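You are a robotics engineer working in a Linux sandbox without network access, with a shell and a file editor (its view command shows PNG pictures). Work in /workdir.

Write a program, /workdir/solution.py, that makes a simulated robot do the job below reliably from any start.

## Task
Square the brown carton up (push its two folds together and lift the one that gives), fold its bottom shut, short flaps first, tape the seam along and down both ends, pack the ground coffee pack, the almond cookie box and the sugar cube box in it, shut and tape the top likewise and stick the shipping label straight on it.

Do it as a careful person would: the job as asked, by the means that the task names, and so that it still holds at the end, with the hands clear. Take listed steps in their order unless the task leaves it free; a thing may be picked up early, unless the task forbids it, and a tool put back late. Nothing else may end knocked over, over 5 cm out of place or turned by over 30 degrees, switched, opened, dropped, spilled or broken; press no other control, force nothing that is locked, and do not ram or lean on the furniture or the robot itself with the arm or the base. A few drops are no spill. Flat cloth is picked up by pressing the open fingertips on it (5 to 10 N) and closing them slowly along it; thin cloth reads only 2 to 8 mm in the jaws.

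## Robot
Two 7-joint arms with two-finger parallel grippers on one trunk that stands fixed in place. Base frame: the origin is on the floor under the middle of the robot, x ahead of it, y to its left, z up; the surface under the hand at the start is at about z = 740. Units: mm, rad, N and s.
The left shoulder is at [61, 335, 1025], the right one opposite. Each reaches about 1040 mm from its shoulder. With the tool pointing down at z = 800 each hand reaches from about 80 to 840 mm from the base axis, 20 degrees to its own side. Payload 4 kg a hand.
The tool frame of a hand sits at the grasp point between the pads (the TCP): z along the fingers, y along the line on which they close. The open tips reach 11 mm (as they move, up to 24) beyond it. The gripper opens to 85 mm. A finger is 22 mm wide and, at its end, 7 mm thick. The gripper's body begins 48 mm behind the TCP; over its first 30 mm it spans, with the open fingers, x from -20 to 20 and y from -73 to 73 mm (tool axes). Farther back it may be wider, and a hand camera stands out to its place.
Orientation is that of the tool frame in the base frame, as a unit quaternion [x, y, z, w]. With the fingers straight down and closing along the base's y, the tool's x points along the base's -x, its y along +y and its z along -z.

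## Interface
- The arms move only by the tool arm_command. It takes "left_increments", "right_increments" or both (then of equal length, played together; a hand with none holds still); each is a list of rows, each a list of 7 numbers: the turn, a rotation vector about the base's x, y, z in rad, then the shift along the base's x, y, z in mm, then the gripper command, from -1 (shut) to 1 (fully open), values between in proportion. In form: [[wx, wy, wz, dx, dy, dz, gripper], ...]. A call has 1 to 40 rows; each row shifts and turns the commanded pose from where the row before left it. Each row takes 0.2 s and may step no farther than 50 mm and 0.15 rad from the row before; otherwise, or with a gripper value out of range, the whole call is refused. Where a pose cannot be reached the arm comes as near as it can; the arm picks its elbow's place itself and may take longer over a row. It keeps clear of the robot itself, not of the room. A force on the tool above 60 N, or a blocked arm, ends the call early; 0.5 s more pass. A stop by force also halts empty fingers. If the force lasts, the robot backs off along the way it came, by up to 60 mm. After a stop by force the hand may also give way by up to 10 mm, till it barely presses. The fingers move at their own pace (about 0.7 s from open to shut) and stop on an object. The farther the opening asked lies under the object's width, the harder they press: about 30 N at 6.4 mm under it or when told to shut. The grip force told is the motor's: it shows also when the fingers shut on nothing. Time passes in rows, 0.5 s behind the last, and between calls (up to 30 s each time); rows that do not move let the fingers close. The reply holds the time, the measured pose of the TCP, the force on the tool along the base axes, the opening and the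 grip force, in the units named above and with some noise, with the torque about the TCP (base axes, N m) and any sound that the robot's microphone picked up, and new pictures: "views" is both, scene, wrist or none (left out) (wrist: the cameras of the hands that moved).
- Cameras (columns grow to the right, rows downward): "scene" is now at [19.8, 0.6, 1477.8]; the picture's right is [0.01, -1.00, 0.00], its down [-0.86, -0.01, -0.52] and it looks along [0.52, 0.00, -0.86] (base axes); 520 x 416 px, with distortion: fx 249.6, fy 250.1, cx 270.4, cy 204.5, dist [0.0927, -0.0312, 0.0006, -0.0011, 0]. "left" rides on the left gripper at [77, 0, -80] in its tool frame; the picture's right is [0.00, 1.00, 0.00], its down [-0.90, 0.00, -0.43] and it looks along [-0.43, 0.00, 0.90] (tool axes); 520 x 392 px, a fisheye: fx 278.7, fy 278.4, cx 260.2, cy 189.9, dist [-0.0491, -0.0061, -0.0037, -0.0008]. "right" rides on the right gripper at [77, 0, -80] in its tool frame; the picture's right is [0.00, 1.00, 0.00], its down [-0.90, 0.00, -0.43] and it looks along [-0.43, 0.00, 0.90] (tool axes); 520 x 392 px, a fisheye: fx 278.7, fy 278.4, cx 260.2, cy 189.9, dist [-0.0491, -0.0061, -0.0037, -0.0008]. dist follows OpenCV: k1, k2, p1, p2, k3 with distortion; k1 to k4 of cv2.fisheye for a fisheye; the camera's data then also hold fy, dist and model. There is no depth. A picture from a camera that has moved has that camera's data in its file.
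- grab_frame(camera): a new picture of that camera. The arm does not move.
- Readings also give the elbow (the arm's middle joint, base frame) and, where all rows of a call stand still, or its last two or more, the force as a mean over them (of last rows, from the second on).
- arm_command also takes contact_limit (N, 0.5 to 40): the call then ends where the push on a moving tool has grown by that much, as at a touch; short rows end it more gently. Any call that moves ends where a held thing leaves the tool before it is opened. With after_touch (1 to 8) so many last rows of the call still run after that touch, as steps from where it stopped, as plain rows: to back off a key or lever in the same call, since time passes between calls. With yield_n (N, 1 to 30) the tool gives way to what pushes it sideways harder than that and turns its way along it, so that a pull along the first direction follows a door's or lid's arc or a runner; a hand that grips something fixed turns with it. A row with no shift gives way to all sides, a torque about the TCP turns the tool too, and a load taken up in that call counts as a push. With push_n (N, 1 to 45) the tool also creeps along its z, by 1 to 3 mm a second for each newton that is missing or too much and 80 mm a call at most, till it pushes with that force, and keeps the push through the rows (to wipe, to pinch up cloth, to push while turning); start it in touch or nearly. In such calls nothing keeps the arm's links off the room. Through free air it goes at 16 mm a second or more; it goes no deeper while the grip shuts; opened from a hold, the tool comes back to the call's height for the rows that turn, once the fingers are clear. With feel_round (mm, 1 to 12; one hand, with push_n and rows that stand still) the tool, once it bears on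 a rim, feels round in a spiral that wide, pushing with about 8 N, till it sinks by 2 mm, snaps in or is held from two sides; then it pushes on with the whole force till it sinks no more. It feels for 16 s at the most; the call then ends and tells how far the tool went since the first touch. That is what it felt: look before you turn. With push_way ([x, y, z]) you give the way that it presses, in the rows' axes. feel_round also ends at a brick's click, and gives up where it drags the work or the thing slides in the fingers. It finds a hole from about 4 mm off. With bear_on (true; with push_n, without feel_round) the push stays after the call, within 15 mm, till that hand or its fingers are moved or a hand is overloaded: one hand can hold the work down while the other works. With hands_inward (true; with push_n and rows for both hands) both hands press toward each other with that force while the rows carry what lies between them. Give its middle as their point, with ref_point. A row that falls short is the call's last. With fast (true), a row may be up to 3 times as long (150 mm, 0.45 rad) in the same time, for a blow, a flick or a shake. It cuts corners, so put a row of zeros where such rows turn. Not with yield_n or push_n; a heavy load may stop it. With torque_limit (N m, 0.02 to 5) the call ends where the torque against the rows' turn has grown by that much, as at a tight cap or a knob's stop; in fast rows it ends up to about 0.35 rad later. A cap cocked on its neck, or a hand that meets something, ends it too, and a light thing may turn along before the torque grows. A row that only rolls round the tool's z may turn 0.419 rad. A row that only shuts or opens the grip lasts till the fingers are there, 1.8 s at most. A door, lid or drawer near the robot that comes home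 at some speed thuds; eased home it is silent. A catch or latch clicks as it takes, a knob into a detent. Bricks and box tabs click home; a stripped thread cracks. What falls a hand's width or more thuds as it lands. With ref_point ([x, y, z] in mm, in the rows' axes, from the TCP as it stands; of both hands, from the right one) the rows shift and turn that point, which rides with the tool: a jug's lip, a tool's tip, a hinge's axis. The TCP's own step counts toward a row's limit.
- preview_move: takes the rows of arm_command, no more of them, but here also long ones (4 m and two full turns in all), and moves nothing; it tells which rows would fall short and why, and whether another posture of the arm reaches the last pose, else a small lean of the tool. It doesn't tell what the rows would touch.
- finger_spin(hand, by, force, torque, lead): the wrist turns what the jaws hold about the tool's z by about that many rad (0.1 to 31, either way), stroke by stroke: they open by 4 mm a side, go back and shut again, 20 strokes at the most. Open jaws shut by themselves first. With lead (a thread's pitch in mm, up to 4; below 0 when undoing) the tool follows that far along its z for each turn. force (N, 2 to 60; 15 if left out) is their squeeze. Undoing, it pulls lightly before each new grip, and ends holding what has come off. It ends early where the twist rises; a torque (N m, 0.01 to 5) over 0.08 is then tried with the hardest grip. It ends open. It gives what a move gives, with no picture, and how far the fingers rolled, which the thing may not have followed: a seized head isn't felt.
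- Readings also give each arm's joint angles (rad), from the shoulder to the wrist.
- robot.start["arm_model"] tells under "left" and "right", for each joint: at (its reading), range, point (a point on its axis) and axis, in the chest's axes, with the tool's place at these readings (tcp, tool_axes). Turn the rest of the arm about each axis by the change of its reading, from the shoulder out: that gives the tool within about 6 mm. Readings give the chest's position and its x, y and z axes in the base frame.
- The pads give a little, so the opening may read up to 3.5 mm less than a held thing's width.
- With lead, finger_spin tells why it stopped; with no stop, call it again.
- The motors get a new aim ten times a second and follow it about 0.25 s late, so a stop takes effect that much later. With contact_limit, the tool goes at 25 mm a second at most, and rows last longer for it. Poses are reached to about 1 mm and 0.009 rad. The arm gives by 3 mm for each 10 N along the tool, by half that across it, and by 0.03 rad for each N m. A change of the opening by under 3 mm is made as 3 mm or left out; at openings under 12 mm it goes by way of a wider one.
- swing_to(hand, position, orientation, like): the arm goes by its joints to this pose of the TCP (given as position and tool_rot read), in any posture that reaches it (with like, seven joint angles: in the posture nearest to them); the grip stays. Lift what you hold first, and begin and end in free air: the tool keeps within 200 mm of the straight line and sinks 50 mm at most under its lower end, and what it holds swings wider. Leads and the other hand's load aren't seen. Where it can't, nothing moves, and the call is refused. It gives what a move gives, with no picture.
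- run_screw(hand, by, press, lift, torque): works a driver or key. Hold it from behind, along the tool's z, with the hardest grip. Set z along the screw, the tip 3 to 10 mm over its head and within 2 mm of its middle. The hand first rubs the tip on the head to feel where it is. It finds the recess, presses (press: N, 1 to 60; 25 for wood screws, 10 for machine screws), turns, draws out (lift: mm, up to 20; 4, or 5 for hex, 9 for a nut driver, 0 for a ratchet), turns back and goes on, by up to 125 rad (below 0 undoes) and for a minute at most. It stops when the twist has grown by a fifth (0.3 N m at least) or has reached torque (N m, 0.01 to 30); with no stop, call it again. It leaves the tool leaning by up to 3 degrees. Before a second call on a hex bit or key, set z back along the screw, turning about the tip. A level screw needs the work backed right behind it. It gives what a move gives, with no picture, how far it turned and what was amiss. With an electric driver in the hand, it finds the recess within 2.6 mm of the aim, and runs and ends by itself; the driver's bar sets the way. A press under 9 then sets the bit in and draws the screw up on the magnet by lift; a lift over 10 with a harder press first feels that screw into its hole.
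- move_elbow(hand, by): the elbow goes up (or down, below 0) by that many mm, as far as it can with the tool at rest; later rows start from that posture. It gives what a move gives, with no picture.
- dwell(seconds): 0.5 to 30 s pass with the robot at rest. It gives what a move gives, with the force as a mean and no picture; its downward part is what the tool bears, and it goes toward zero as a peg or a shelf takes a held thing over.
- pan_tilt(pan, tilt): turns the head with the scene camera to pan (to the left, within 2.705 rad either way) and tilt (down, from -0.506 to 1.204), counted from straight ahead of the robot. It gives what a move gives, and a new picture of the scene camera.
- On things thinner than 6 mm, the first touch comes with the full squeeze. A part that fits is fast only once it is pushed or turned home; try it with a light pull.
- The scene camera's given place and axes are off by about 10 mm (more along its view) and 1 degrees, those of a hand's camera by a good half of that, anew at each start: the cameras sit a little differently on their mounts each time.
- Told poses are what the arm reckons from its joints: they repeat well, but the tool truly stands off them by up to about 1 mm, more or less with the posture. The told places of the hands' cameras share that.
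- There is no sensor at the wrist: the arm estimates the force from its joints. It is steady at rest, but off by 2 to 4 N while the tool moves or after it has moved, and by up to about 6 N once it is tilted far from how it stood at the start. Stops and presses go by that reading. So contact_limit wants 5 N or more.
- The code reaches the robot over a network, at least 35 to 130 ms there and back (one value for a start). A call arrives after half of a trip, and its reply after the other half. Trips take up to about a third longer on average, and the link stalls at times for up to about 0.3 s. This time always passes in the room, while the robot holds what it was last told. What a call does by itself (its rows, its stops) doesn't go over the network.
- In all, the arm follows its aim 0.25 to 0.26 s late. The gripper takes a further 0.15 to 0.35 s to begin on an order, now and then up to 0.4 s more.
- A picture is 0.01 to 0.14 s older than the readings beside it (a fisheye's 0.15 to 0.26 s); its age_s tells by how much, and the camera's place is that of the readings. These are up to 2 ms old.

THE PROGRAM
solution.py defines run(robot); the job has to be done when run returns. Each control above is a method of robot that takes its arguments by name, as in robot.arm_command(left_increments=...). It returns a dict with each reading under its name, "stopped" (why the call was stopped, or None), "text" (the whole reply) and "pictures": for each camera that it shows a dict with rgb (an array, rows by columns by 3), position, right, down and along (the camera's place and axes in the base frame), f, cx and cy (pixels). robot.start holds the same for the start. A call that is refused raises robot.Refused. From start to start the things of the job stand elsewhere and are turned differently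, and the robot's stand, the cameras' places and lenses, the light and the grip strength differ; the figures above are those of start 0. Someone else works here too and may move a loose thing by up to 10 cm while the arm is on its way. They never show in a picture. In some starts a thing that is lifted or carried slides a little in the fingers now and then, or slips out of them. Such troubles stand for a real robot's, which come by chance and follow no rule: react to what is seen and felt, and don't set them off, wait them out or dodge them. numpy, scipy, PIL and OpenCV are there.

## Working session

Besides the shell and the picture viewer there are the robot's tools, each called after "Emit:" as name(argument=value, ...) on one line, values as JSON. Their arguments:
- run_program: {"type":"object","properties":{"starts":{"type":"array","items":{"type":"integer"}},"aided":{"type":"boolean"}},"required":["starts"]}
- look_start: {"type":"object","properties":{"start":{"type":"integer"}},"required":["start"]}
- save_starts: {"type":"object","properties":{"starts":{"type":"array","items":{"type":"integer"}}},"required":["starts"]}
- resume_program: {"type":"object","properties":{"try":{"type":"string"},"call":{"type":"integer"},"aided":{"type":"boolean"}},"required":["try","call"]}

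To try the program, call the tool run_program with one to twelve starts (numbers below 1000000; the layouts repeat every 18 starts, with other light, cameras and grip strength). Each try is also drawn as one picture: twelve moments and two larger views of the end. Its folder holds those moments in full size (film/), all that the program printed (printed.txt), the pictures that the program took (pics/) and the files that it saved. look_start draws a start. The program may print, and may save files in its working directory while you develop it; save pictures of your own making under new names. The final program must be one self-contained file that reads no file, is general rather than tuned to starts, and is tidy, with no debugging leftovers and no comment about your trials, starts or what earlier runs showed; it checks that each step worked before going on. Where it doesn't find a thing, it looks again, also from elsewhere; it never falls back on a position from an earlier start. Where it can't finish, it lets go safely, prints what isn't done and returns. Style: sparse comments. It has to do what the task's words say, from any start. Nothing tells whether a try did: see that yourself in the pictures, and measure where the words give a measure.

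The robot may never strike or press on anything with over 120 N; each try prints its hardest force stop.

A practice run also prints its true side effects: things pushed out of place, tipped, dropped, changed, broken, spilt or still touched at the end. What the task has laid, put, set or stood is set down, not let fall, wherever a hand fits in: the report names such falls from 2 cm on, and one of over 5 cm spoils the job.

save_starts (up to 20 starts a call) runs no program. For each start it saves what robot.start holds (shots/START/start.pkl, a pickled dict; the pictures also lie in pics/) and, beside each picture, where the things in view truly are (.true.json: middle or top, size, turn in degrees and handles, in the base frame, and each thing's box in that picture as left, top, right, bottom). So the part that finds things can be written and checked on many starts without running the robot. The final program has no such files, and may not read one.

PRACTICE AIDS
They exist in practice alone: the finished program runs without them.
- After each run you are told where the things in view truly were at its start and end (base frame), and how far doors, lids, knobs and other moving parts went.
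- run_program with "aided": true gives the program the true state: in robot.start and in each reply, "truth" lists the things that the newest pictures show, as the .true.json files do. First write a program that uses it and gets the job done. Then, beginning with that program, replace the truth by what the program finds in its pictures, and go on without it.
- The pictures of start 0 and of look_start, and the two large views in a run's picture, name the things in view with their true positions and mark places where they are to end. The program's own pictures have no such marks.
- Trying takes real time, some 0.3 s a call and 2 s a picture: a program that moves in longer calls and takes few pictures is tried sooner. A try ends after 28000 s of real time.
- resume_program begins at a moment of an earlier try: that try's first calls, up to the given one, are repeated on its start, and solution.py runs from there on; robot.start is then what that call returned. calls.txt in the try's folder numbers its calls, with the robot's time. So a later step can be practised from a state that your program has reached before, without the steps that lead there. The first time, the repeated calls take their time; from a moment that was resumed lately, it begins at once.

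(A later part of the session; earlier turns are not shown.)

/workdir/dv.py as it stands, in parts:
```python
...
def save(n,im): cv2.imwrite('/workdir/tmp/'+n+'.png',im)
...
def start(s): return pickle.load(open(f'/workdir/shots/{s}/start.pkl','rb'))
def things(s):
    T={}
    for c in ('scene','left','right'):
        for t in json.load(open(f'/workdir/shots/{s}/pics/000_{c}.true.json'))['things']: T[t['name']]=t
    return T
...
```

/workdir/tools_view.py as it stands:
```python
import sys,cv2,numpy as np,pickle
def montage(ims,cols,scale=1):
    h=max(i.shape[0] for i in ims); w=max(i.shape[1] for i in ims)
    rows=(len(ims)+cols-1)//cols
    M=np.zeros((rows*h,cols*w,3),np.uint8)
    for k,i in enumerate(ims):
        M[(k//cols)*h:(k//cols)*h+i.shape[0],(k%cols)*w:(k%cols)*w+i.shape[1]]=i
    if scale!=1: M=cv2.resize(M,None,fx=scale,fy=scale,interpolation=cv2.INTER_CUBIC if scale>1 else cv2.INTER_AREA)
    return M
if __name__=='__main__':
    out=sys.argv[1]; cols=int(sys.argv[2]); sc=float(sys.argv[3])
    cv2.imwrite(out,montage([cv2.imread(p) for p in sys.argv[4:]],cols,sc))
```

```bash
cd /workdir && cat dev/e2.py | head -120; cat dv.py maps.py mock.py mont.py lg build.sh; python3 maps.py
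```

```text
def gun_axes(u, th):
    t = math.radians(th)
    xg, yg = -Z * math.cos(t) + u * math.sin(t), -u * math.cos(t) - Z * math.sin(t)
    return np.column_stack([xg, yg, np.cross(xg, yg)])


def grip_in_gun(tau):
    return vec(-43, -17, 1), rot(Y, -tau) @ tool(-Z, X)


def measure(b, robot):
    for cam in ("right", "scene"):
        t = truth(robot.grab_frame(camera=cam)).get("red tape gun")
        if t:
            break
    if not t:
        log("   no gun")
        return grip_in_gun(0)
    R, p = b.R["right"], b.p["right"]
    c, h = R.T @ (vec(*t["centre"]) - p), R.T @ (vec(*t["handles"][0]) - p)
    d = c - h
    tau = math.degrees(math.atan2(d[2], d[0]))
    Rg = grip_in_gun(tau)[1]
    pg = -Rg @ c
    log("   gun tau %.1f grip at" % tau, np.round(pg), "tilt", t["tilt"], "d", np.round(d))
    return vec(pg[0], -17, pg[2]), Rg


def v_gun(b, robot, tau, press, th0, hold, cut):
    b.play({"left": [(vec(450, 180, 1000), tool(-Z, -Y))], "right": [(vec(450, -380, 1000), tool(-Z, Y))]}, step=50, turn=0.4)
    b.play({"right": [(None, tool(-Z, X))]}, turn=0.4); show(b, "home")
    G, c = rot(Z, 3), vec(461, -443, 769)
    pg, Rg = grip_in_gun(tau)
    g, R = c + G @ pg, G @ Rg
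    b.play({"right": [(g + Z * 90, R, 50), (g + Z * 25,)]}, settle=1); show(b, "over gun")
    b.go("right", g, step=5, contact_limit=8, settle=1); show(b, "at gun")
    b.go("right", g=0, settle=5, views="wrist"); show(b, "gripped")
    measure(b, robot)
    b.go("right", g + Z * 150, step=20, settle=4, views="wrist"); show(b, "lifted")
    pg, Rg = measure(b, robot)
    u = -X

    def pose(roller, th):
        A = gun_axes(u, th)
        return roller + A @ (pg - vec(141, -50, 0)), A @ Rg

    r0 = vec(480, -220, 753 + 12.5)
    lp = view_pose(vec(420, -10, 800), vec(420, -220, 775), -Z)
    if hold:
        lp = (vec(400, -90, 772 + 20), tool(-Z - 0.7 * Y, Y), 60)
    b.play({"left": [(None, tool(-Z, X))]}, turn=0.4)
    b.play({"right": [(vec(480, -380, 1050),), pose(r0 + Z * 80, th0)], "left": [(None, tool(-Z, Y)), (lp[0] + vec(0, 30, 120), lp[1], 60 if hold else 85)]}); show(b, "up")
    pg, Rg = measure(b, robot)
    b.play({"right": [pose(r0 + Z * 10, th0)], "left": [lp]}, settle=3, views="both"); show(b, "over")
    if hold:
        b.go("left", b.p["left"] - Z * 50, step=5, contact_limit=12); show(b, "hold")
        b.go("left", b.p["left"] - Z * 3)
    b.go("right", b.p["right"] - Z * 30, step=3, contact_limit=6); show(b, "touch")
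    b.play({"right": [(None,)]}, settle=6, push_n=press, push_way=[0, 0, -1]); show(b, "press")
    b.look("left")
    b.go("right", b.p["right"] + u * 50, step=6, settle=1, push_n=press, push_way=[0, 0, -1]); show(b, "lay")
    b.look("left")
    b.go("right", b.p["right"] + u * 40, step=6, settle=1, push_n=press, push_way=[0, 0, -1], views="scene"); show(b, "lay")
    b.look("left")
    pg, Rg = measure(b, robot)
    p = b.p["right"] - pose(vec(0, 0, 0), th0)[0]
    log("roller", p)
    if cut == "lift":
        b.play({"right": [pose(p + Z * 30 + u * 25, th0)]}, step=6, settle=3); show(b, "raised")
        b.look("left")
        for th in (20, 45, 65):
            b.play({"right": [pose(p + Z * (30 + max(0, th - 35) * 0.8) + u * (25 + (th + 10) * 0.3), th)]}, step=15, settle=3); show(b, "tilt %d" % th)
            b.look("left")
    else:
        for th in (15, 35):
            b.play({"right": [pose(p + Z * 1, th)]}, step=15, settle=3); show(b, "tilt %d" % th)
            b.look("left")
        for th in (50, 65):
            b.play({"right": [pose(p + Z * (th - 35) * 1.6, th)]}, step=15, settle=3); show(b, "tilt %d" % th)
            b.look("left")
    b.go("right", b.p["right"] + u * 25 + Z * 15, step=6, settle=3); show(b, "pull")
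    b.look("left")
    measure(b, robot)
    b.go("right", b.p["right"] + Z * 40, step=10, settle=2, views="scene"); show(b, "up")
    b.look("left")


def v_label(b, robot):
    home(b)
    c = vec(545, 132, 815)
    f = rot(Z, 12)[:, 0]
    d = rot(Z, -72) @ f
    R = tool(d, np.cross(Z, d))
    t = c - f * 39
    b.play({"left": [(t - d * 100 + Z * 130, tool(-Z + d, R[:, 0]), 30), (t - d * 100 + Z * 50, R), (t - d * 75,)], "right": [(vec(480, -250, 950), tool(-Z, Y), 0)]}, settle=2); show(b, "pre")
    b.go("left", t - d * 36, step=10, settle=3, views="wrist"); show(b, "at")
    b.go("left", g=0, settle=5); show(b, "shut")
    b.go("left", b.p["left"] + Z * 50, step=8, settle=2, views="wrist"); show(b, "lift")
    log(truth(b.last).get("shipping label"))
    tgt = vec(425, -100, 751)
    R2 = rot(np.cross(Z, d), 35) @ R
    Rr = tool(-Z + Y * 0.6, Y)
    far = tgt + f * 70 + d * 12
    b.play({"left": [(tgt + Z * 120, R), at(R2, (0, 0, 24), tgt + Z * 40)], "right": [(None,), at(Rr, (0, 0, 24), far + Z * 70, 30)]}, settle=2, views="wrist"); show(b, "carry")
    b.play({"left": [at(R2, (0, 0, 24), tgt + Z * 11)]}, step=8, settle=2); show(b, "down")
    b.look("right")
    b.play({"right": [at(Rr, (0, 0, 24), far + Z * 20, 0)]}, step=15, settle=3)
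    b.go("right", b.p["right"] - Z * 30, step=4, contact_limit=8); show(b, "pressed")
    b.look("right")
    b.go("left", g=16, settle=4); show(b, "open")
    b.look("right")
    b.go("left", b.p["left"] - f * 15, step=5, settle=2); show(b, "back")
    b.look("right")
    b.go("left", b.p["left"] - f * 25, step=5, settle=2); show(b, "back")
    b.look("right")
    b.go("left", b.p["left"] - d * 45 + Z * 70, step=20, settle=2, views="wrist"); show(b, "away")
    b.look("right")
    log(truth(b.last).get("shipping label"))
import json,glob,os,sys
exec(open('/workdir/dev/base.py').read()); exec(open('/workdir/dev/cam.py').read())
from tools_view import montage
def loadpic(path):
    path=path.replace('.png','')
    d=json.load(open(path+'.json')); d['rgb']=cv2.imread(path+'.png')[...,::-1].copy(); return d
def load(path): return View(loadpic(path))
def plane(v,o,ex,ey,rx,ry,res=0.25,grid=10):
    a=np.arange(rx[0],rx[1],res); b=np.arange(ry[1],ry[0],-res)
    P=np.asarray(o,float)+a[None,:,None]*np.asarray(ex,float)+b[:,None,None]*np.asarray(ey,float)
    im=v.sample(P)[...,::-1].copy()
    if grid:
        ov=im.copy()
        for g in range(int(np.ceil(rx[0]/grid))*grid,int(rx[1]),grid):
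            c=int(round((g-rx[0])/res)); cv2.line(ov,(c,0),(c,im.shape[0]),(255,255,0) if g%(5*grid) else (0,255,0),1)
            if g%(2*grid)==0: cv2.putText(im,str(g),(c+2,12),0,0.4,(0,255,255),1); cv2.putText(ov,str(g),(c+2,12),0,0.4,(0,255,255),1)
        for g in range(int(np.ceil(ry[0]/grid))*grid,int(ry[1]),grid):
            c=int(round((ry[1]-g)/res)); cv2.line(ov,(0,c),(im.shape[1],c),(255,255,0) if g%(5*grid) else (0,255,0),1)
            if g%(2*grid)==0: cv2.putText(im,str(g),(2,c-2),0,0.4,(0,255,255),1); cv2.putText(ov,str(g),(2,c-2),0,0.4,(0,255,255),1)
        im=cv2.addWeighted(im,0.7,ov,0.3,0)
    return im
def save(n,im): cv2.imwrite('/workdir/tmp/'+n+'.png',im)
exec(open('/workdir/dev/kin.py').read())
import pickle
def start(s): return pickle.load(open(f'/workdir/shots/{s}/start.pkl','rb'))
def things(s):
    T={}
    for c in ('scene','left','right'):
        for t in json.load(open(f'/workdir/shots/{s}/pics/000_{c}.true.json'))['things']: T[t['name']]=t
    return T
def follow(arm,q,poses,verbose=True):
    p,R,_,_=arm.forward(q); allok=True
    for name,p1,R1 in poses:
        a=turn_between(R,R1); n=int(max(np.linalg.norm(p1-p)/30,np.linalg.norm(a)/0.1))+1; ok=True; m=9
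        for k in range(1,n+1):
            q,o=arm.inverse(p+(p1-p)*k/n,Rot.from_rotvec(a*k/n).as_matrix()@R,q); ok&=o
        p,R=p1,R1; pts=arm.forward(q)[2]; allok&=ok
        if verbose: print(name.ljust(10),'ok ' if ok else 'BAD',np.round(q,2),'elbow',np.round(pts[3]),'wrist',np.round(pts[5]))
    return q,allok
from dv import *
import re
def layout(s):
    T=things(s)
    for k in range(1,12):
        if os.path.exists(f'/workdir/shots/{s+18*k}'):
            for n,t in things(s+18*k).items(): T.setdefault(n,t)
    if 'brown carton' not in T:
        t=T.get('brown carton inside')
        if t:
            hh=np.cross(Z,rot(Z,t['yaw'])[:,0]); T['brown carton']=dict(centre=list(vec(*t.get('centre',t.get('top')))+hh*44.5),yaw=t['yaw'])
    return T
def rect(c,yaw,a0,a1,b0,b1):
    R=rot(Z,yaw)[:2,:2]; return np.array([[a0,b0],[a1,b0],[a1,b1],[a0,b1]])@R.T+np.array(c[:2])
def draw(s,sc=0.27):
    T=layout(s); im=np.full((int(860*sc),int(1150*sc),3),255,np.uint8)
    px=lambda P:np.stack([(450-P[...,1])*sc,(1020-P[...,0])*sc],-1).astype(np.int32)
    for x in range(200,1001,100): cv2.line(im,*map(tuple,px(np.array([[x,450],[x,-700]]))),(225,225,225) if x!=500 else (150,150,150))
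    for y in range(-600,401,100): cv2.line(im,*map(tuple,px(np.array([[160,y],[1020,y]]))),(225,225,225) if y else (150,150,150))
    col={'ground coffee pack':(0,0,220),'almond cookie box':(0,200,230),'sugar cube box':(220,100,0),'label feeder':(60,60,60),'shipping label':(200,200,200),'carton leaflet':(120,200,120)}
    for n,c in col.items():
        if n in T:
            t=T[n]; a,b=t['size'][0]/2,t['size'][1]/2; cv2.fillPoly(im,[px(rect(t['centre'],t['yaw'],-a,a,-b,b))],c)
    t=T.get('brown carton',dict(centre=[0,0],yaw=0)); cv2.fillPoly(im,[px(rect(t['centre'],t['yaw'],-100,240,-120,120))],(90,140,190)); cv2.polylines(im,[px(rect(t['centre'],t['yaw'],-100,-95,-120,120))],True,(0,0,0))
    if 'red tape gun' in T:
        t=T['red tape gun']; cv2.fillPoly(im,[px(rect(t['centre'],t['yaw'],-22,152,-62,62))],(0,120,255)); cv2.fillPoly(im,[px(rect(t['centre'],t['yaw'],-152,-22,-28,-6))],(0,0,200))
    if 'red napkin' in T: cv2.circle(im,tuple(map(int,px(np.array(T['red napkin']['centre'][:2])))),int(90*sc),(150,150,255))
    cv2.putText(im,str(s),(5,20),0,0.6,(0,0,0),2); cv2.rectangle(im,(0,0),im.shape[1::-1],(0,0,0))
    return im
if __name__=='__main__':
    save('a',montage([draw(s) for s in range(18)],5))
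"""Kinematic stand-in for the robot: catches crashes, refused rows and unreachable poses before a real run."""
import sys,pickle,json,numpy as np,importlib.util,os
from scipy.spatial.transform import Rotation as Rot
import dv
class Refused(Exception): pass
class Mock:
    Refused=Refused
    def __init__(s,n):
        s.start=dv.start(n); s.start['truth']=list(dv.things(n).values()); s.t=0; s.n=0; s.pics=0
        s.arm={h:dv.Arm(s.start,h) for h in dv.HANDS}; s.q={h:s.arm[h].at.copy() for h in dv.HANDS}
        s.p={h:np.array(s.start[h+'_position']) for h in dv.HANDS}; s.R={h:Rot.from_quat(s.start[h+'_tool_rot']).as_matrix() for h in dv.HANDS}; s.w={h:85 for h in dv.HANDS}
    def resume(s,Q):
        if not Q: return
        for h,t in zip(dv.HANDS,Q.split('|')):
            s.q[h]=np.array([float(x) for x in t.split()[0].split(',')]); s.p[h],s.R[h]=s.arm[h].forward(s.q[h])[:2]
        arm=s.start; s.start=s.reply()
    def reply(s):
        r=dict(s.start); r['text']=''; r['t']=s.t; s.n+=1
        for h in dv.HANDS:
            r[h+'_position']=list(s.p[h]); r[h+'_tool_rot']=list(Rot.from_matrix(s.R[h]).as_quat()); r[h+'_grip_width']=s.w[h]; r[h+'_joint angles']=list(s.q[h])
        return r
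    def arm_command(s,**k):
        n=0; ln=set()
        for h in dv.HANDS:
            rows=k.get(h+'_increments') or []; n=max(n,len(rows)); bad=0; lim=set()
            if rows: ln.add(len(rows))
            for r in rows:
                a=np.array(r[:3]); d=np.array(r[3:6]); roll=np.linalg.norm(np.cross(a,s.R[h][:,2]))<0.01 and np.linalg.norm(d)<1e-3
                assert np.linalg.norm(d)<=50 and np.linalg.norm(a)<=(0.419 if roll else 0.15) and abs(r[6])<=1,(h,r)
                s.p[h]=s.p[h]+d; s.R[h]=Rot.from_rotvec(a).as_matrix()@s.R[h]; s.w[h]=(r[6]+1)*42.5
                s.q[h],ok=s.arm[h].inverse(s.p[h],s.R[h],s.q[h]); bad+=not ok
                lim|=set(np.nonzero(np.minimum(s.q[h]-s.arm[h].range[:,0],s.arm[h].range[:,1]-s.q[h])<0.03)[0]+1)
            if bad or lim:
                f=sys._getframe()
                while f.f_code.co_name in('arm_command','play','go'): f=f.f_back
                print('  call',s.n+1,f.f_code.co_name,f.f_lineno,h,'UNREACHABLE' if bad else 'limit',[int(x) for x in lim],np.round(s.p[h]),np.round(s.q[h],2))
        assert 1<=n<=40 and len(ln)==1
        s.t+=n*0.2+0.6
        return s.reply()
    def swing_to(s,hand,position,orientation,like=None):
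        s.p[hand]=np.array(position); s.R[hand]=Rot.from_quat(orientation).as_matrix(); s.q[hand],ok=s.arm[hand].inverse(s.p[hand],s.R[hand],like); s.t+=2.5
        if not ok: print('  swing UNREACHABLE',hand,np.round(position))
        return s.reply()
    def grab_frame(s,camera): s.t+=0.1; s.pics+=1; return s.reply()
    def dwell(s,seconds): s.t+=seconds; return s.reply()
    def __getattr__(s,n): return lambda **k: s.reply()
if __name__=='__main__':
    os.chdir('/workdir/tmp')
    for n in map(int,sys.argv[1:]):
        sp=importlib.util.spec_from_file_location('sol','/workdir/solution.py'); m=importlib.util.module_from_spec(sp); sp.loader.exec_module(m)
        r=Mock(n); r.resume(os.environ.get('Q')); print('start',n); m.run(r); print('  t=%.0f calls=%d pics=%d'%(r.t,r.n,r.pics))
import sys,glob,cv2,numpy as np
run=sys.argv[1]; names=sys.argv[2:]
ims=[]
for n in names:
    crop=None
    if ':' in n: n,c=n.split(':'); crop=[int(x) for x in c.split(',')]
    im=cv2.imread(glob.glob(f'/workdir/runs/{run}/pics/{n}*.png')[0])
    if crop: im=im[crop[1]:crop[3],crop[0]:crop[2]]
    s=330/im.shape[0]; ims.append(cv2.resize(im,None,fx=s,fy=s,interpolation=cv2.INTER_CUBIC if s>1 else cv2.INTER_AREA)[:330])
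rows=[np.hstack(ims[i:i+3]) for i in range(0,len(ims),3)]
W=max(r.shape[1] for r in rows)
cv2.imwrite('/workdir/tmp/m.png',np.vstack([np.pad(r,((0,0),(0,W-r.shape[1]),(0,0))) for r in rows]))
#!/bin/bash
# lg RUN_start FROM TO : compact log
grep -v "^        q" runs/$1/log.txt | sed -e 's/stopped in //' -e 's/the force on the tool changed by as muc[a-z]*/touch/' -e 's/ \(bb\|bt\|fb\|ft\|lb\|lt\|rb\|rt\)=-\?[01]\b//g' | sed -n "${2:-1},${3:-400}p" | cut -c1-${4:-150}
#!/bin/bash
cd /workdir; cat "$@" > solution.py; python3 -m py_compile solution.py && wc -l solution.py
```

View /workdir/start0/pics/000_scene.png

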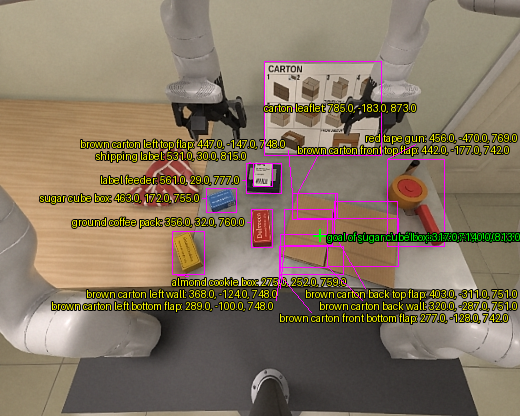

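View /workdir/tmp/a.png

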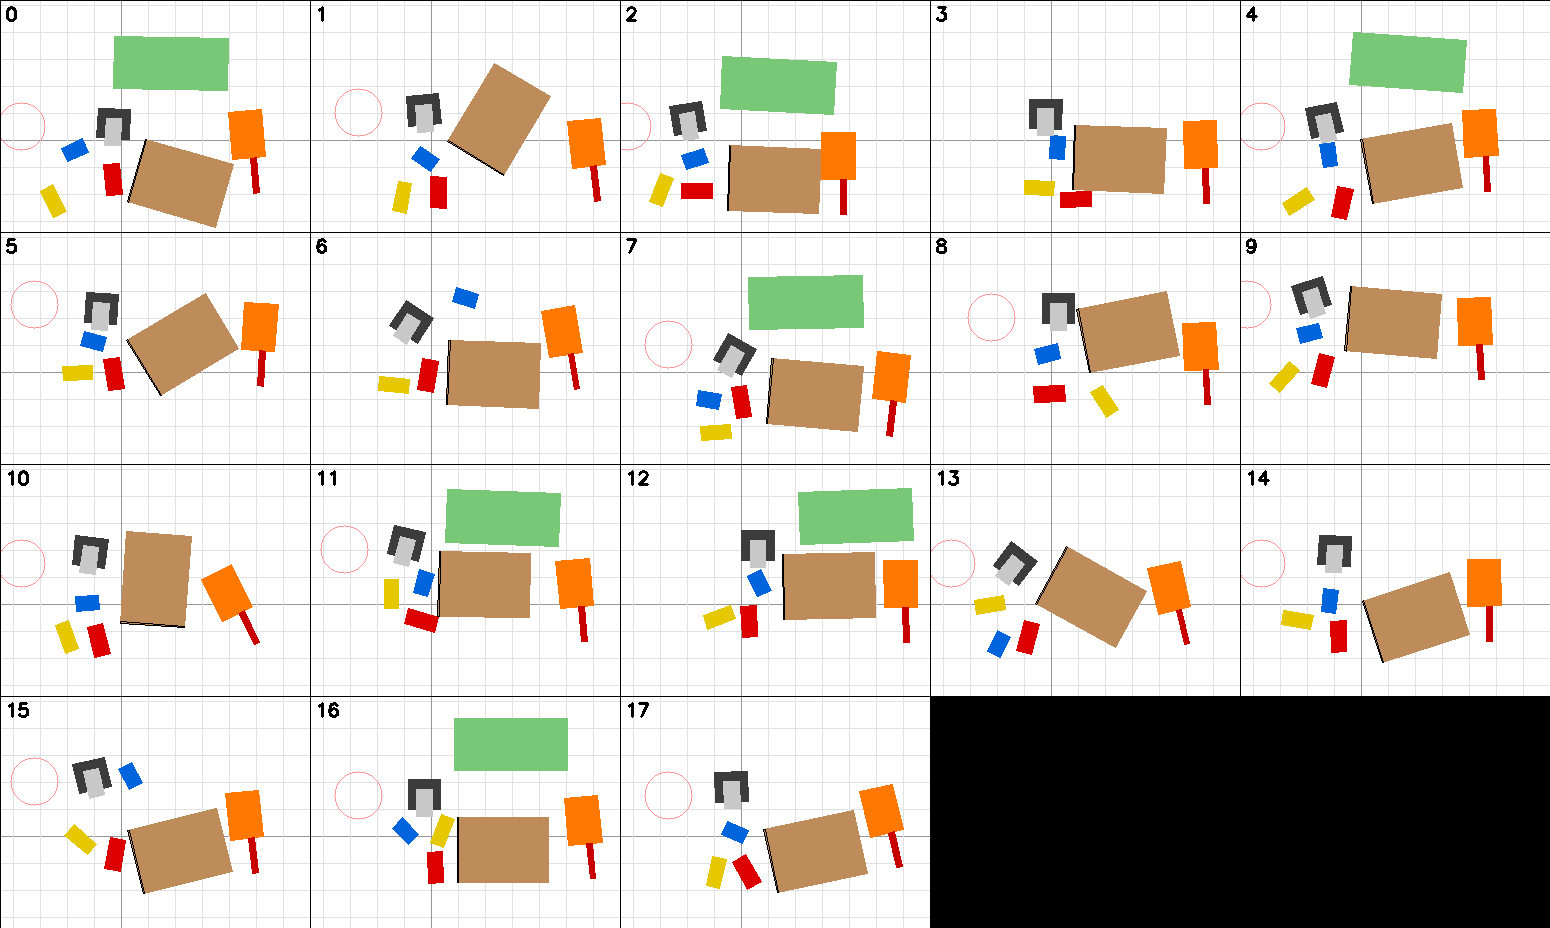

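```bash
cd /workdir && python3 -c "
from dv import *
T=things(0)
for n,t in T.items(): print(n, json.dumps({k:v for k,v in t.items() if k not in('name','box')})[:260])
"
```

```text
brown carton {"centre": [360.0, -152.0, 742.0], "size": [200.0, 101.0, 4.0], "yaw": -106.0, "tilt": 0, "foot_top_z": [740.0, 743.0]}
ground coffee pack {"centre": [356.0, 32.0, 760.0], "size": [115.0, 58.0, 40.0], "yaw": 5.0, "tilt": 0, "foot_top_z": [740.0, 780.0]}
brown carton inside {"top": [317.0, -140.0, 813.0], "size": [188.0, 128.0], "yaw": -106.0}
almond cookie box {"centre": [275.0, 252.0, 759.0], "size": [110.0, 52.0, 38.0], "yaw": -153.0, "tilt": 0, "foot_top_z": [740.0, 778.0]}
sugar cube box {"centre": [463.0, 172.0, 755.0], "size": [85.0, 55.0, 30.0], "yaw": 114.0, "tilt": 0, "foot_top_z": [740.0, 770.0]}
shipping label {"centre": [531.0, 30.0, 815.0], "size": [58.0, 100.0, 0.0], "yaw": -93.0, "tilt": 0, "foot_top_z": [814.0, 816.0]}
brown carton front top flap {"centre": [442.0, -177.0, 742.0], "handles": [[469.0, -184.0, 742.0]], "moves": "turns", "axis": [-0.28, -0.96, 0.0], "pivot": [408.0, -167.0, 742.0], "now": 0.0, "shut_open": [90.0, 0.0]}
brown carton left top flap {"centre": [447.0, -147.0, 748.0], "handles": [[473.0, -154.0, 748.0]], "moves": "turns", "axis": [0.28, 0.96, -0.03], "pivot": [413.0, -137.0, 748.0], "now": 0.0, "shut_open": [90.0, 0.0]}
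brown carton back top flap {"centre": [403.0, -311.0, 751.0], "handles": [[429.0, -319.0, 751.0]], "moves": "turns", "axis": [0.28, 0.96, 0.0], "pivot": [369.0, -301.0, 751.0], "now": 0.0, "shut_open": [90.0, 0.0]}
carton leaflet {"centre": [785.0, -183.0, 873.0], "size": [420.0, 193.0, 265.0], "yaw": -91.0, "tilt": 0, "foot_top_z": [740.0, 1005.0]}
red tape gun {"centre": [456.0, -470.0, 769.0], "size": [307.0, 125.0, 58.0], "yaw": 5.0, "tilt": 0, "foot_top_z": [740.0, 798.0], "handles": [[364.0, -495.0, 769.0]]}
brown carton left wall {"centre": [368.0, -124.0, 748.0], "moves": "turns", "axis": [-0.96, 0.28, 0.0], "pivot": [348.0, -191.0, 749.0], "now": 2.0, "shut_open": [90.0, 0.0]}
brown carton back wall {"centre": [320.0, -287.0, 751.0], "moves": "turns", "axis": [-0.96, 0.28, 0.0], "pivot": [292.0, -383.0, 749.0], "now": 178.0, "shut_open": [90.0, 0.0]}
label feeder {"centre": [561.0, 29.0, 777.0], "size": [120.0, 110.0, 75.0], "yaw": -93.0, "tilt": 0, "foot_top_z": [740.0, 815.0]}
brown carton left bottom flap {"centre": [289.0, -100.0, 748.0], "handles": [[256.0, -114.0, 749.0]], "moves": "turns", "axis": [-0.28, -0.96, 0.03], "pivot": [323.0, -110.0, 748.0], "now": 0.0, "shut_open": [90.0, 0.0]}
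brown carton front bottom flap {"centre": [277.0, -128.0, 742.0], "handles": [[260.0, -90.0, 742.0]], "moves": "turns", "axis": [0.28, 0.96, 0.0], "pivot": [311.0, -138.0, 742.0], "now": 0.0, "shut_open": [90.0, 0.0]}
```

```bash
cd /workdir && python3 -c "
from dv import *
ims=[]
for s in range(18):
    im=cv2.imread(f'shots/{s}/pics/000_scene.png')[20:340]
    im=cv2.resize(im,None,fx=0.6,fy=0.6,interpolation=cv2.INTER_AREA); cv2.putText(im,str(s),(3,15),0,0.5,(0,0,255),2); ims.append(im)
save('a',montage(ims,5))
"
```

```text
(no output)
```

View /workdir/tmp/a.png

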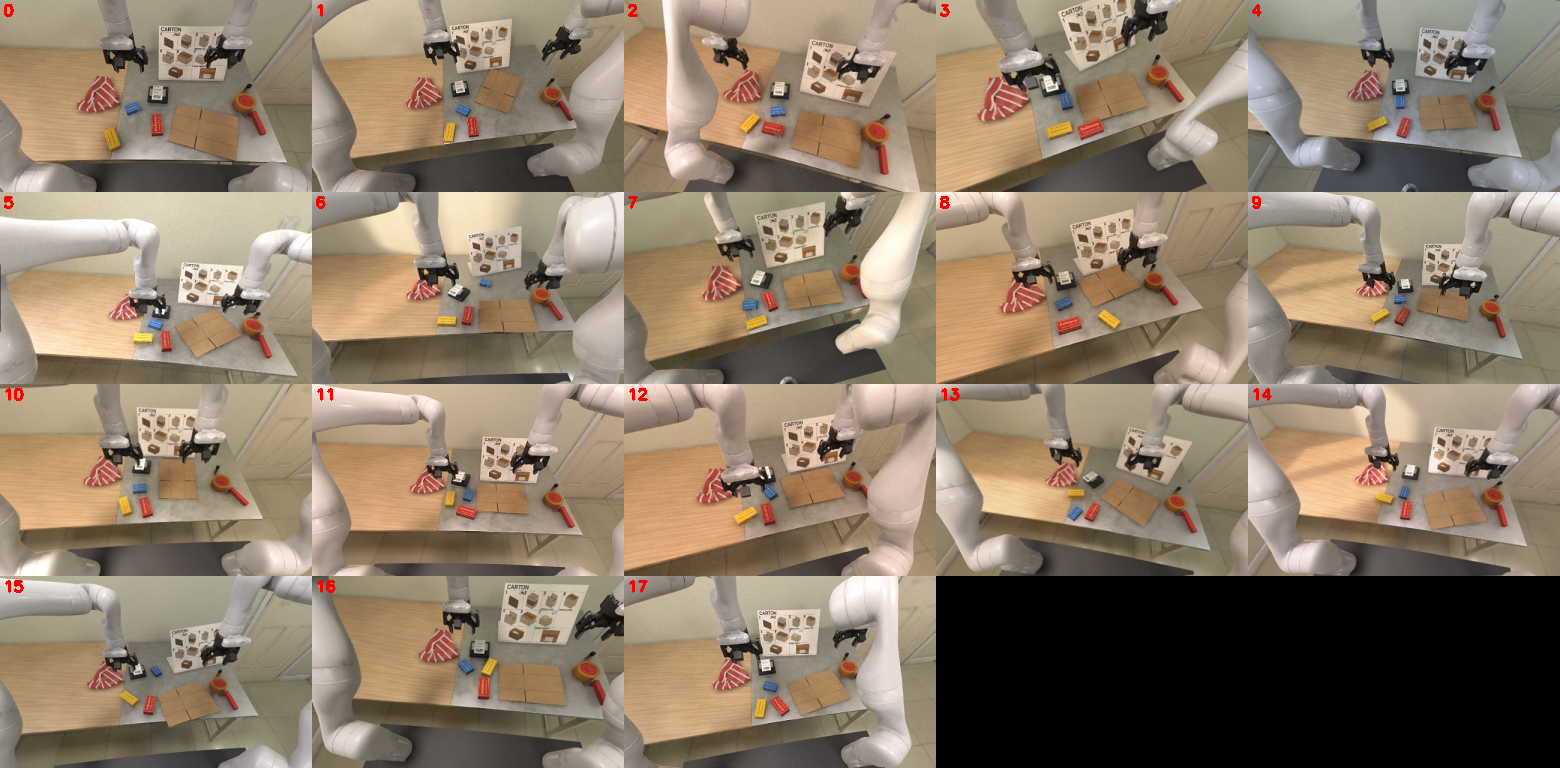

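```bash
cd /workdir && cat runs/*/log.txt | grep -o "STOP:[^|]*" | sed 's/[0-9]\+/N/g' | cut -c1-90 | sort | uniq -c | sort -rn | head -12; cat runs/*/log.txt | grep ">>" | sed 's/-\?[0-9.]\+/N/g' | cut -c1-230 | sort | uniq -c | sort -rn | head -14; grep -h "stop" runs/02*/calls.txt | cut -c1-260 | head -4; python3 -c "
from dv import *
s=start(0); m=s['arm_model']['right']; print(m['range']); print(s['text'][:10], list(s.keys()))
for k in (4,0,12,2,7,11,16):
    T=things(k); print(k,T['carton leaflet']['centre'],T['carton leaflet']['yaw'],T.get('red napkin',{}).get('size'),T.get('red napkin',{}).get('foot_top_z'))
"
```

```text
     13 STOP:stopped in row N (right hand): the force on the tool changed by as muc 
      8 STOP:stopped in row N (left hand): the held thing left the tool; the comman 
      8 STOP:stopped in row N (left hand): the force on the tool changed by as much 
      3 STOP:stopped in row N (right hand): the force on the tool passed its limit  
      3 STOP:stopped in row N (left hand): the force on the tool passed its limit a 
      2 STOP:stopped in row N (right hand): the held thing left the tool; the comma 
      2 STOP:stopped in row N (right hand): the force on the tool passed its limit 
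      2 STOP:stopped in row N (right hand): the force on the tool changed by as mu 
      2 STOP:stopped in row N (right hand): the arm was blocked (hand on something 
      2 STOP:stopped in row N (left hand): the arm was blocked; the commanded pose  
      1 STOP:stopped in row N (left hand): the held thing left the tool; the comma 
      1 STOP:stopped in row N (left hand): the force on the tool changed by as muc 
     11       >> stops so far: N, the hardest at N N
      7       >> heard: rip, rip
      7       >> heard: rip
      5       >> heard: thud
      4       >> right hand out of reach, approached as far as the arm can: row N (row N: joint N at its end (N is at the shoulder); short by N mm and N rad)
      2       >> left hand out of reach, approached as far as the arm can: row N (row N: the arm would meet the other arm; short by N mm and N rad)
      1       >> taken
      1       >> right hand out of reach, approached as far as the arm can: row N (row N: the arm would meet the other arm; short by N mm and N rad)
      1       >> left hand out of reach, approached as far as the arm can: row N (row N: joint N, N at its end (N is at the shoulder); short by N mm and N rad)
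      1       >> heard: snap
[[-3.05433, 3.05433], [-2.19911, 2.19911], [-3.05433, 3.05433], [0.03491, 2.53073], [-3.05433, 3.05433], [-2.04204, 2.04204], [-3.05433, 3.05433]]
t: 0.0
lef ['stopped', 'text', 't', 'left_position', 'left_tool_rot', 'left_wrist_force', 'left_torque', 'left_grip_width', 'left_grip_force', 'left_joint angles', 'left_elbow', 'right_position', 'right_tool_rot', 'right_wrist_force', 'right_torque', 'right_grip_width', 'right_grip_force', 'right_joint angles', 'right_elbow', 'chest position', 'chest axes', 'head pan, tilt', 'pictures', 'arm_model']Traceback (most recent call last):
  File "<string>", line 5, in <module>
    T=things(k); print(k,T['carton leaflet']['centre'],T['carton leaflet']['yaw'],T.get('red napkin',{}).get('size'),T.get('red napkin',{}).get('foot_top_z'))
                         ~^^^^^^^^^^^^^^^^^^
KeyError: 'carton leaflet'
```

```bash
cd /workdir && ls runs/021*/pics | tr '\n' ' ' | cut -c1-900; ls runs | tr '\n' ' '; tail -30 runs/021_start22/log.txt | grep -v "^        q" | cut -c1-150
```

```text
082_right.json 082_right.png 084_scene.json 084_scene.png 089_right.json 089_right.png 095_scene.json 095_scene.png 096_right.json 096_right.png 099_scene.json 099_scene.png 102_scene.json 102_scene.png 107_right.json 107_right.png 110_scene.json 110_scene.png 112_scene.json 112_scene.png 114_scene.json 114_scene.png 116_scene.json 116_scene.png 118_scene.json 118_scene.png 120_scene.json 120_scene.png 122_scene.json 122_scene.png 124_scene.json 124_scene.png 126_scene.json 126_scene.png 131_left.json 131_left.png 134_left.json 134_left.png 
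002_start0 003_start0 004_start14 005_start14 005_start4 006_start4 007_start4 009_start22 009_start4 009_start40 009_start58 009_start76 009_start94 010_start22 010_start4 010_start40 010_start58 010_start76 010_start94 013_start22 013_start4 013_start40 014_start22 014_start4 014_start40 015_start22 015_start4 015_start40 016_start22 016_start4 016_start40 017_start22 018_start22 019_start22 020_start22 021_start22    T  c=472,-119,861 yaw=-164.0 tilt=90 bb=90 bw=88 fb=90 ft=-2 lb=90 lw=92 rb=90 rt=0 rw=92
cut -37 t=167.1 |l 473,-122,928 F-1.8,1.3,23.3 w86 |r 288,-234,1028 F-11.4,-2.9,6.6 w22
   roller -117.1 8.9 108.2 th -36.3
   T  c=472,-119,861 yaw=-164.0 tilt=90 bb=90 bw=88 fb=90 ft=-2 lb=90 lw=92 rb=90 rt=0 rw=92
cut -32 t=169.1 |l 475,-121,928 F0.0,1.3,23.0 w86 |r 302,-229,1038 F-15.0,-3.5,9.8 w23
   roller -118.1 10.0 110.2 th -31.3
   T  c=474,-119,861 yaw=-164.0 tilt=90 bb=90 bw=88 fb=90 ft=-2 lb=90 lw=92 rb=90 rt=0 rw=92
pull t=171.2 |l 475,-121,928 F-0.6,1.4,23.6 w86 |r 295,-234,1030 F0.3,1.8,-1.3 w22
   roller -121.2 4.1 104.7 th -32.9
   T  c=474,-119,861 yaw=-164.0 tilt=90 bb=90 bw=88 fb=90 ft=-2 lb=90 lw=92 rb=90 rt=0 rw=92
pull t=173.6 |l 475,-121,928 F-0.7,1.5,23.6 w86 |r 270,-242,1030 F0.5,1.3,-1.6 w22
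   roller -150.2 1.9 103.9 th -32.0
   T  c=474,-119,861 yaw=-164.0 tilt=90 bb=90 bw=88 fb=90 ft=-2 lb=90 lw=92 rb=90 rt=0 rw=92
away t=176.6 |l 475,-121,928 F-0.9,1.6,23.3 w86 |r 304,-360,1052 F-0.8,0.9,-2.0 w22
   roller -151.5 -119.0 124.9 th -31.6
   T  c=474,-119,861 yaw=-164.0 tilt=90 bb=90 bw=88 fb=90 ft=-2 lb=90 lw=92 rb=90 rt=0 rw=92
left off t=178.4 |l 434,24,1019 F-2.2,-1.3,-0.1 w85 |r 304,-360,1052 F-1.0,1.0,-2.4 w22
   T  c=475,-124,861 yaw=-164.0 tilt=90 bb=90 bw=88 fb=90 ft=1 lb=90 lw=92 rb=90 rw=92
   ready left 0.11 0.60 [ 0.41  0.64 -0.6   1.2   0.16  0.99  0.4 ]
view t=187.1 |l 489,-152,1034 F-0.7,-0.8,-0.9 w85 |r 304,-360,1052 F-0.7,1.4,-2.5 w22
   ready left 0.62 0.62 None
view t=190.6 |l 598,-53,922 F-2.5,0.2,-0.6 w85 |r 304,-360,1052 F-0.8,2.3,-2.5 w22
```

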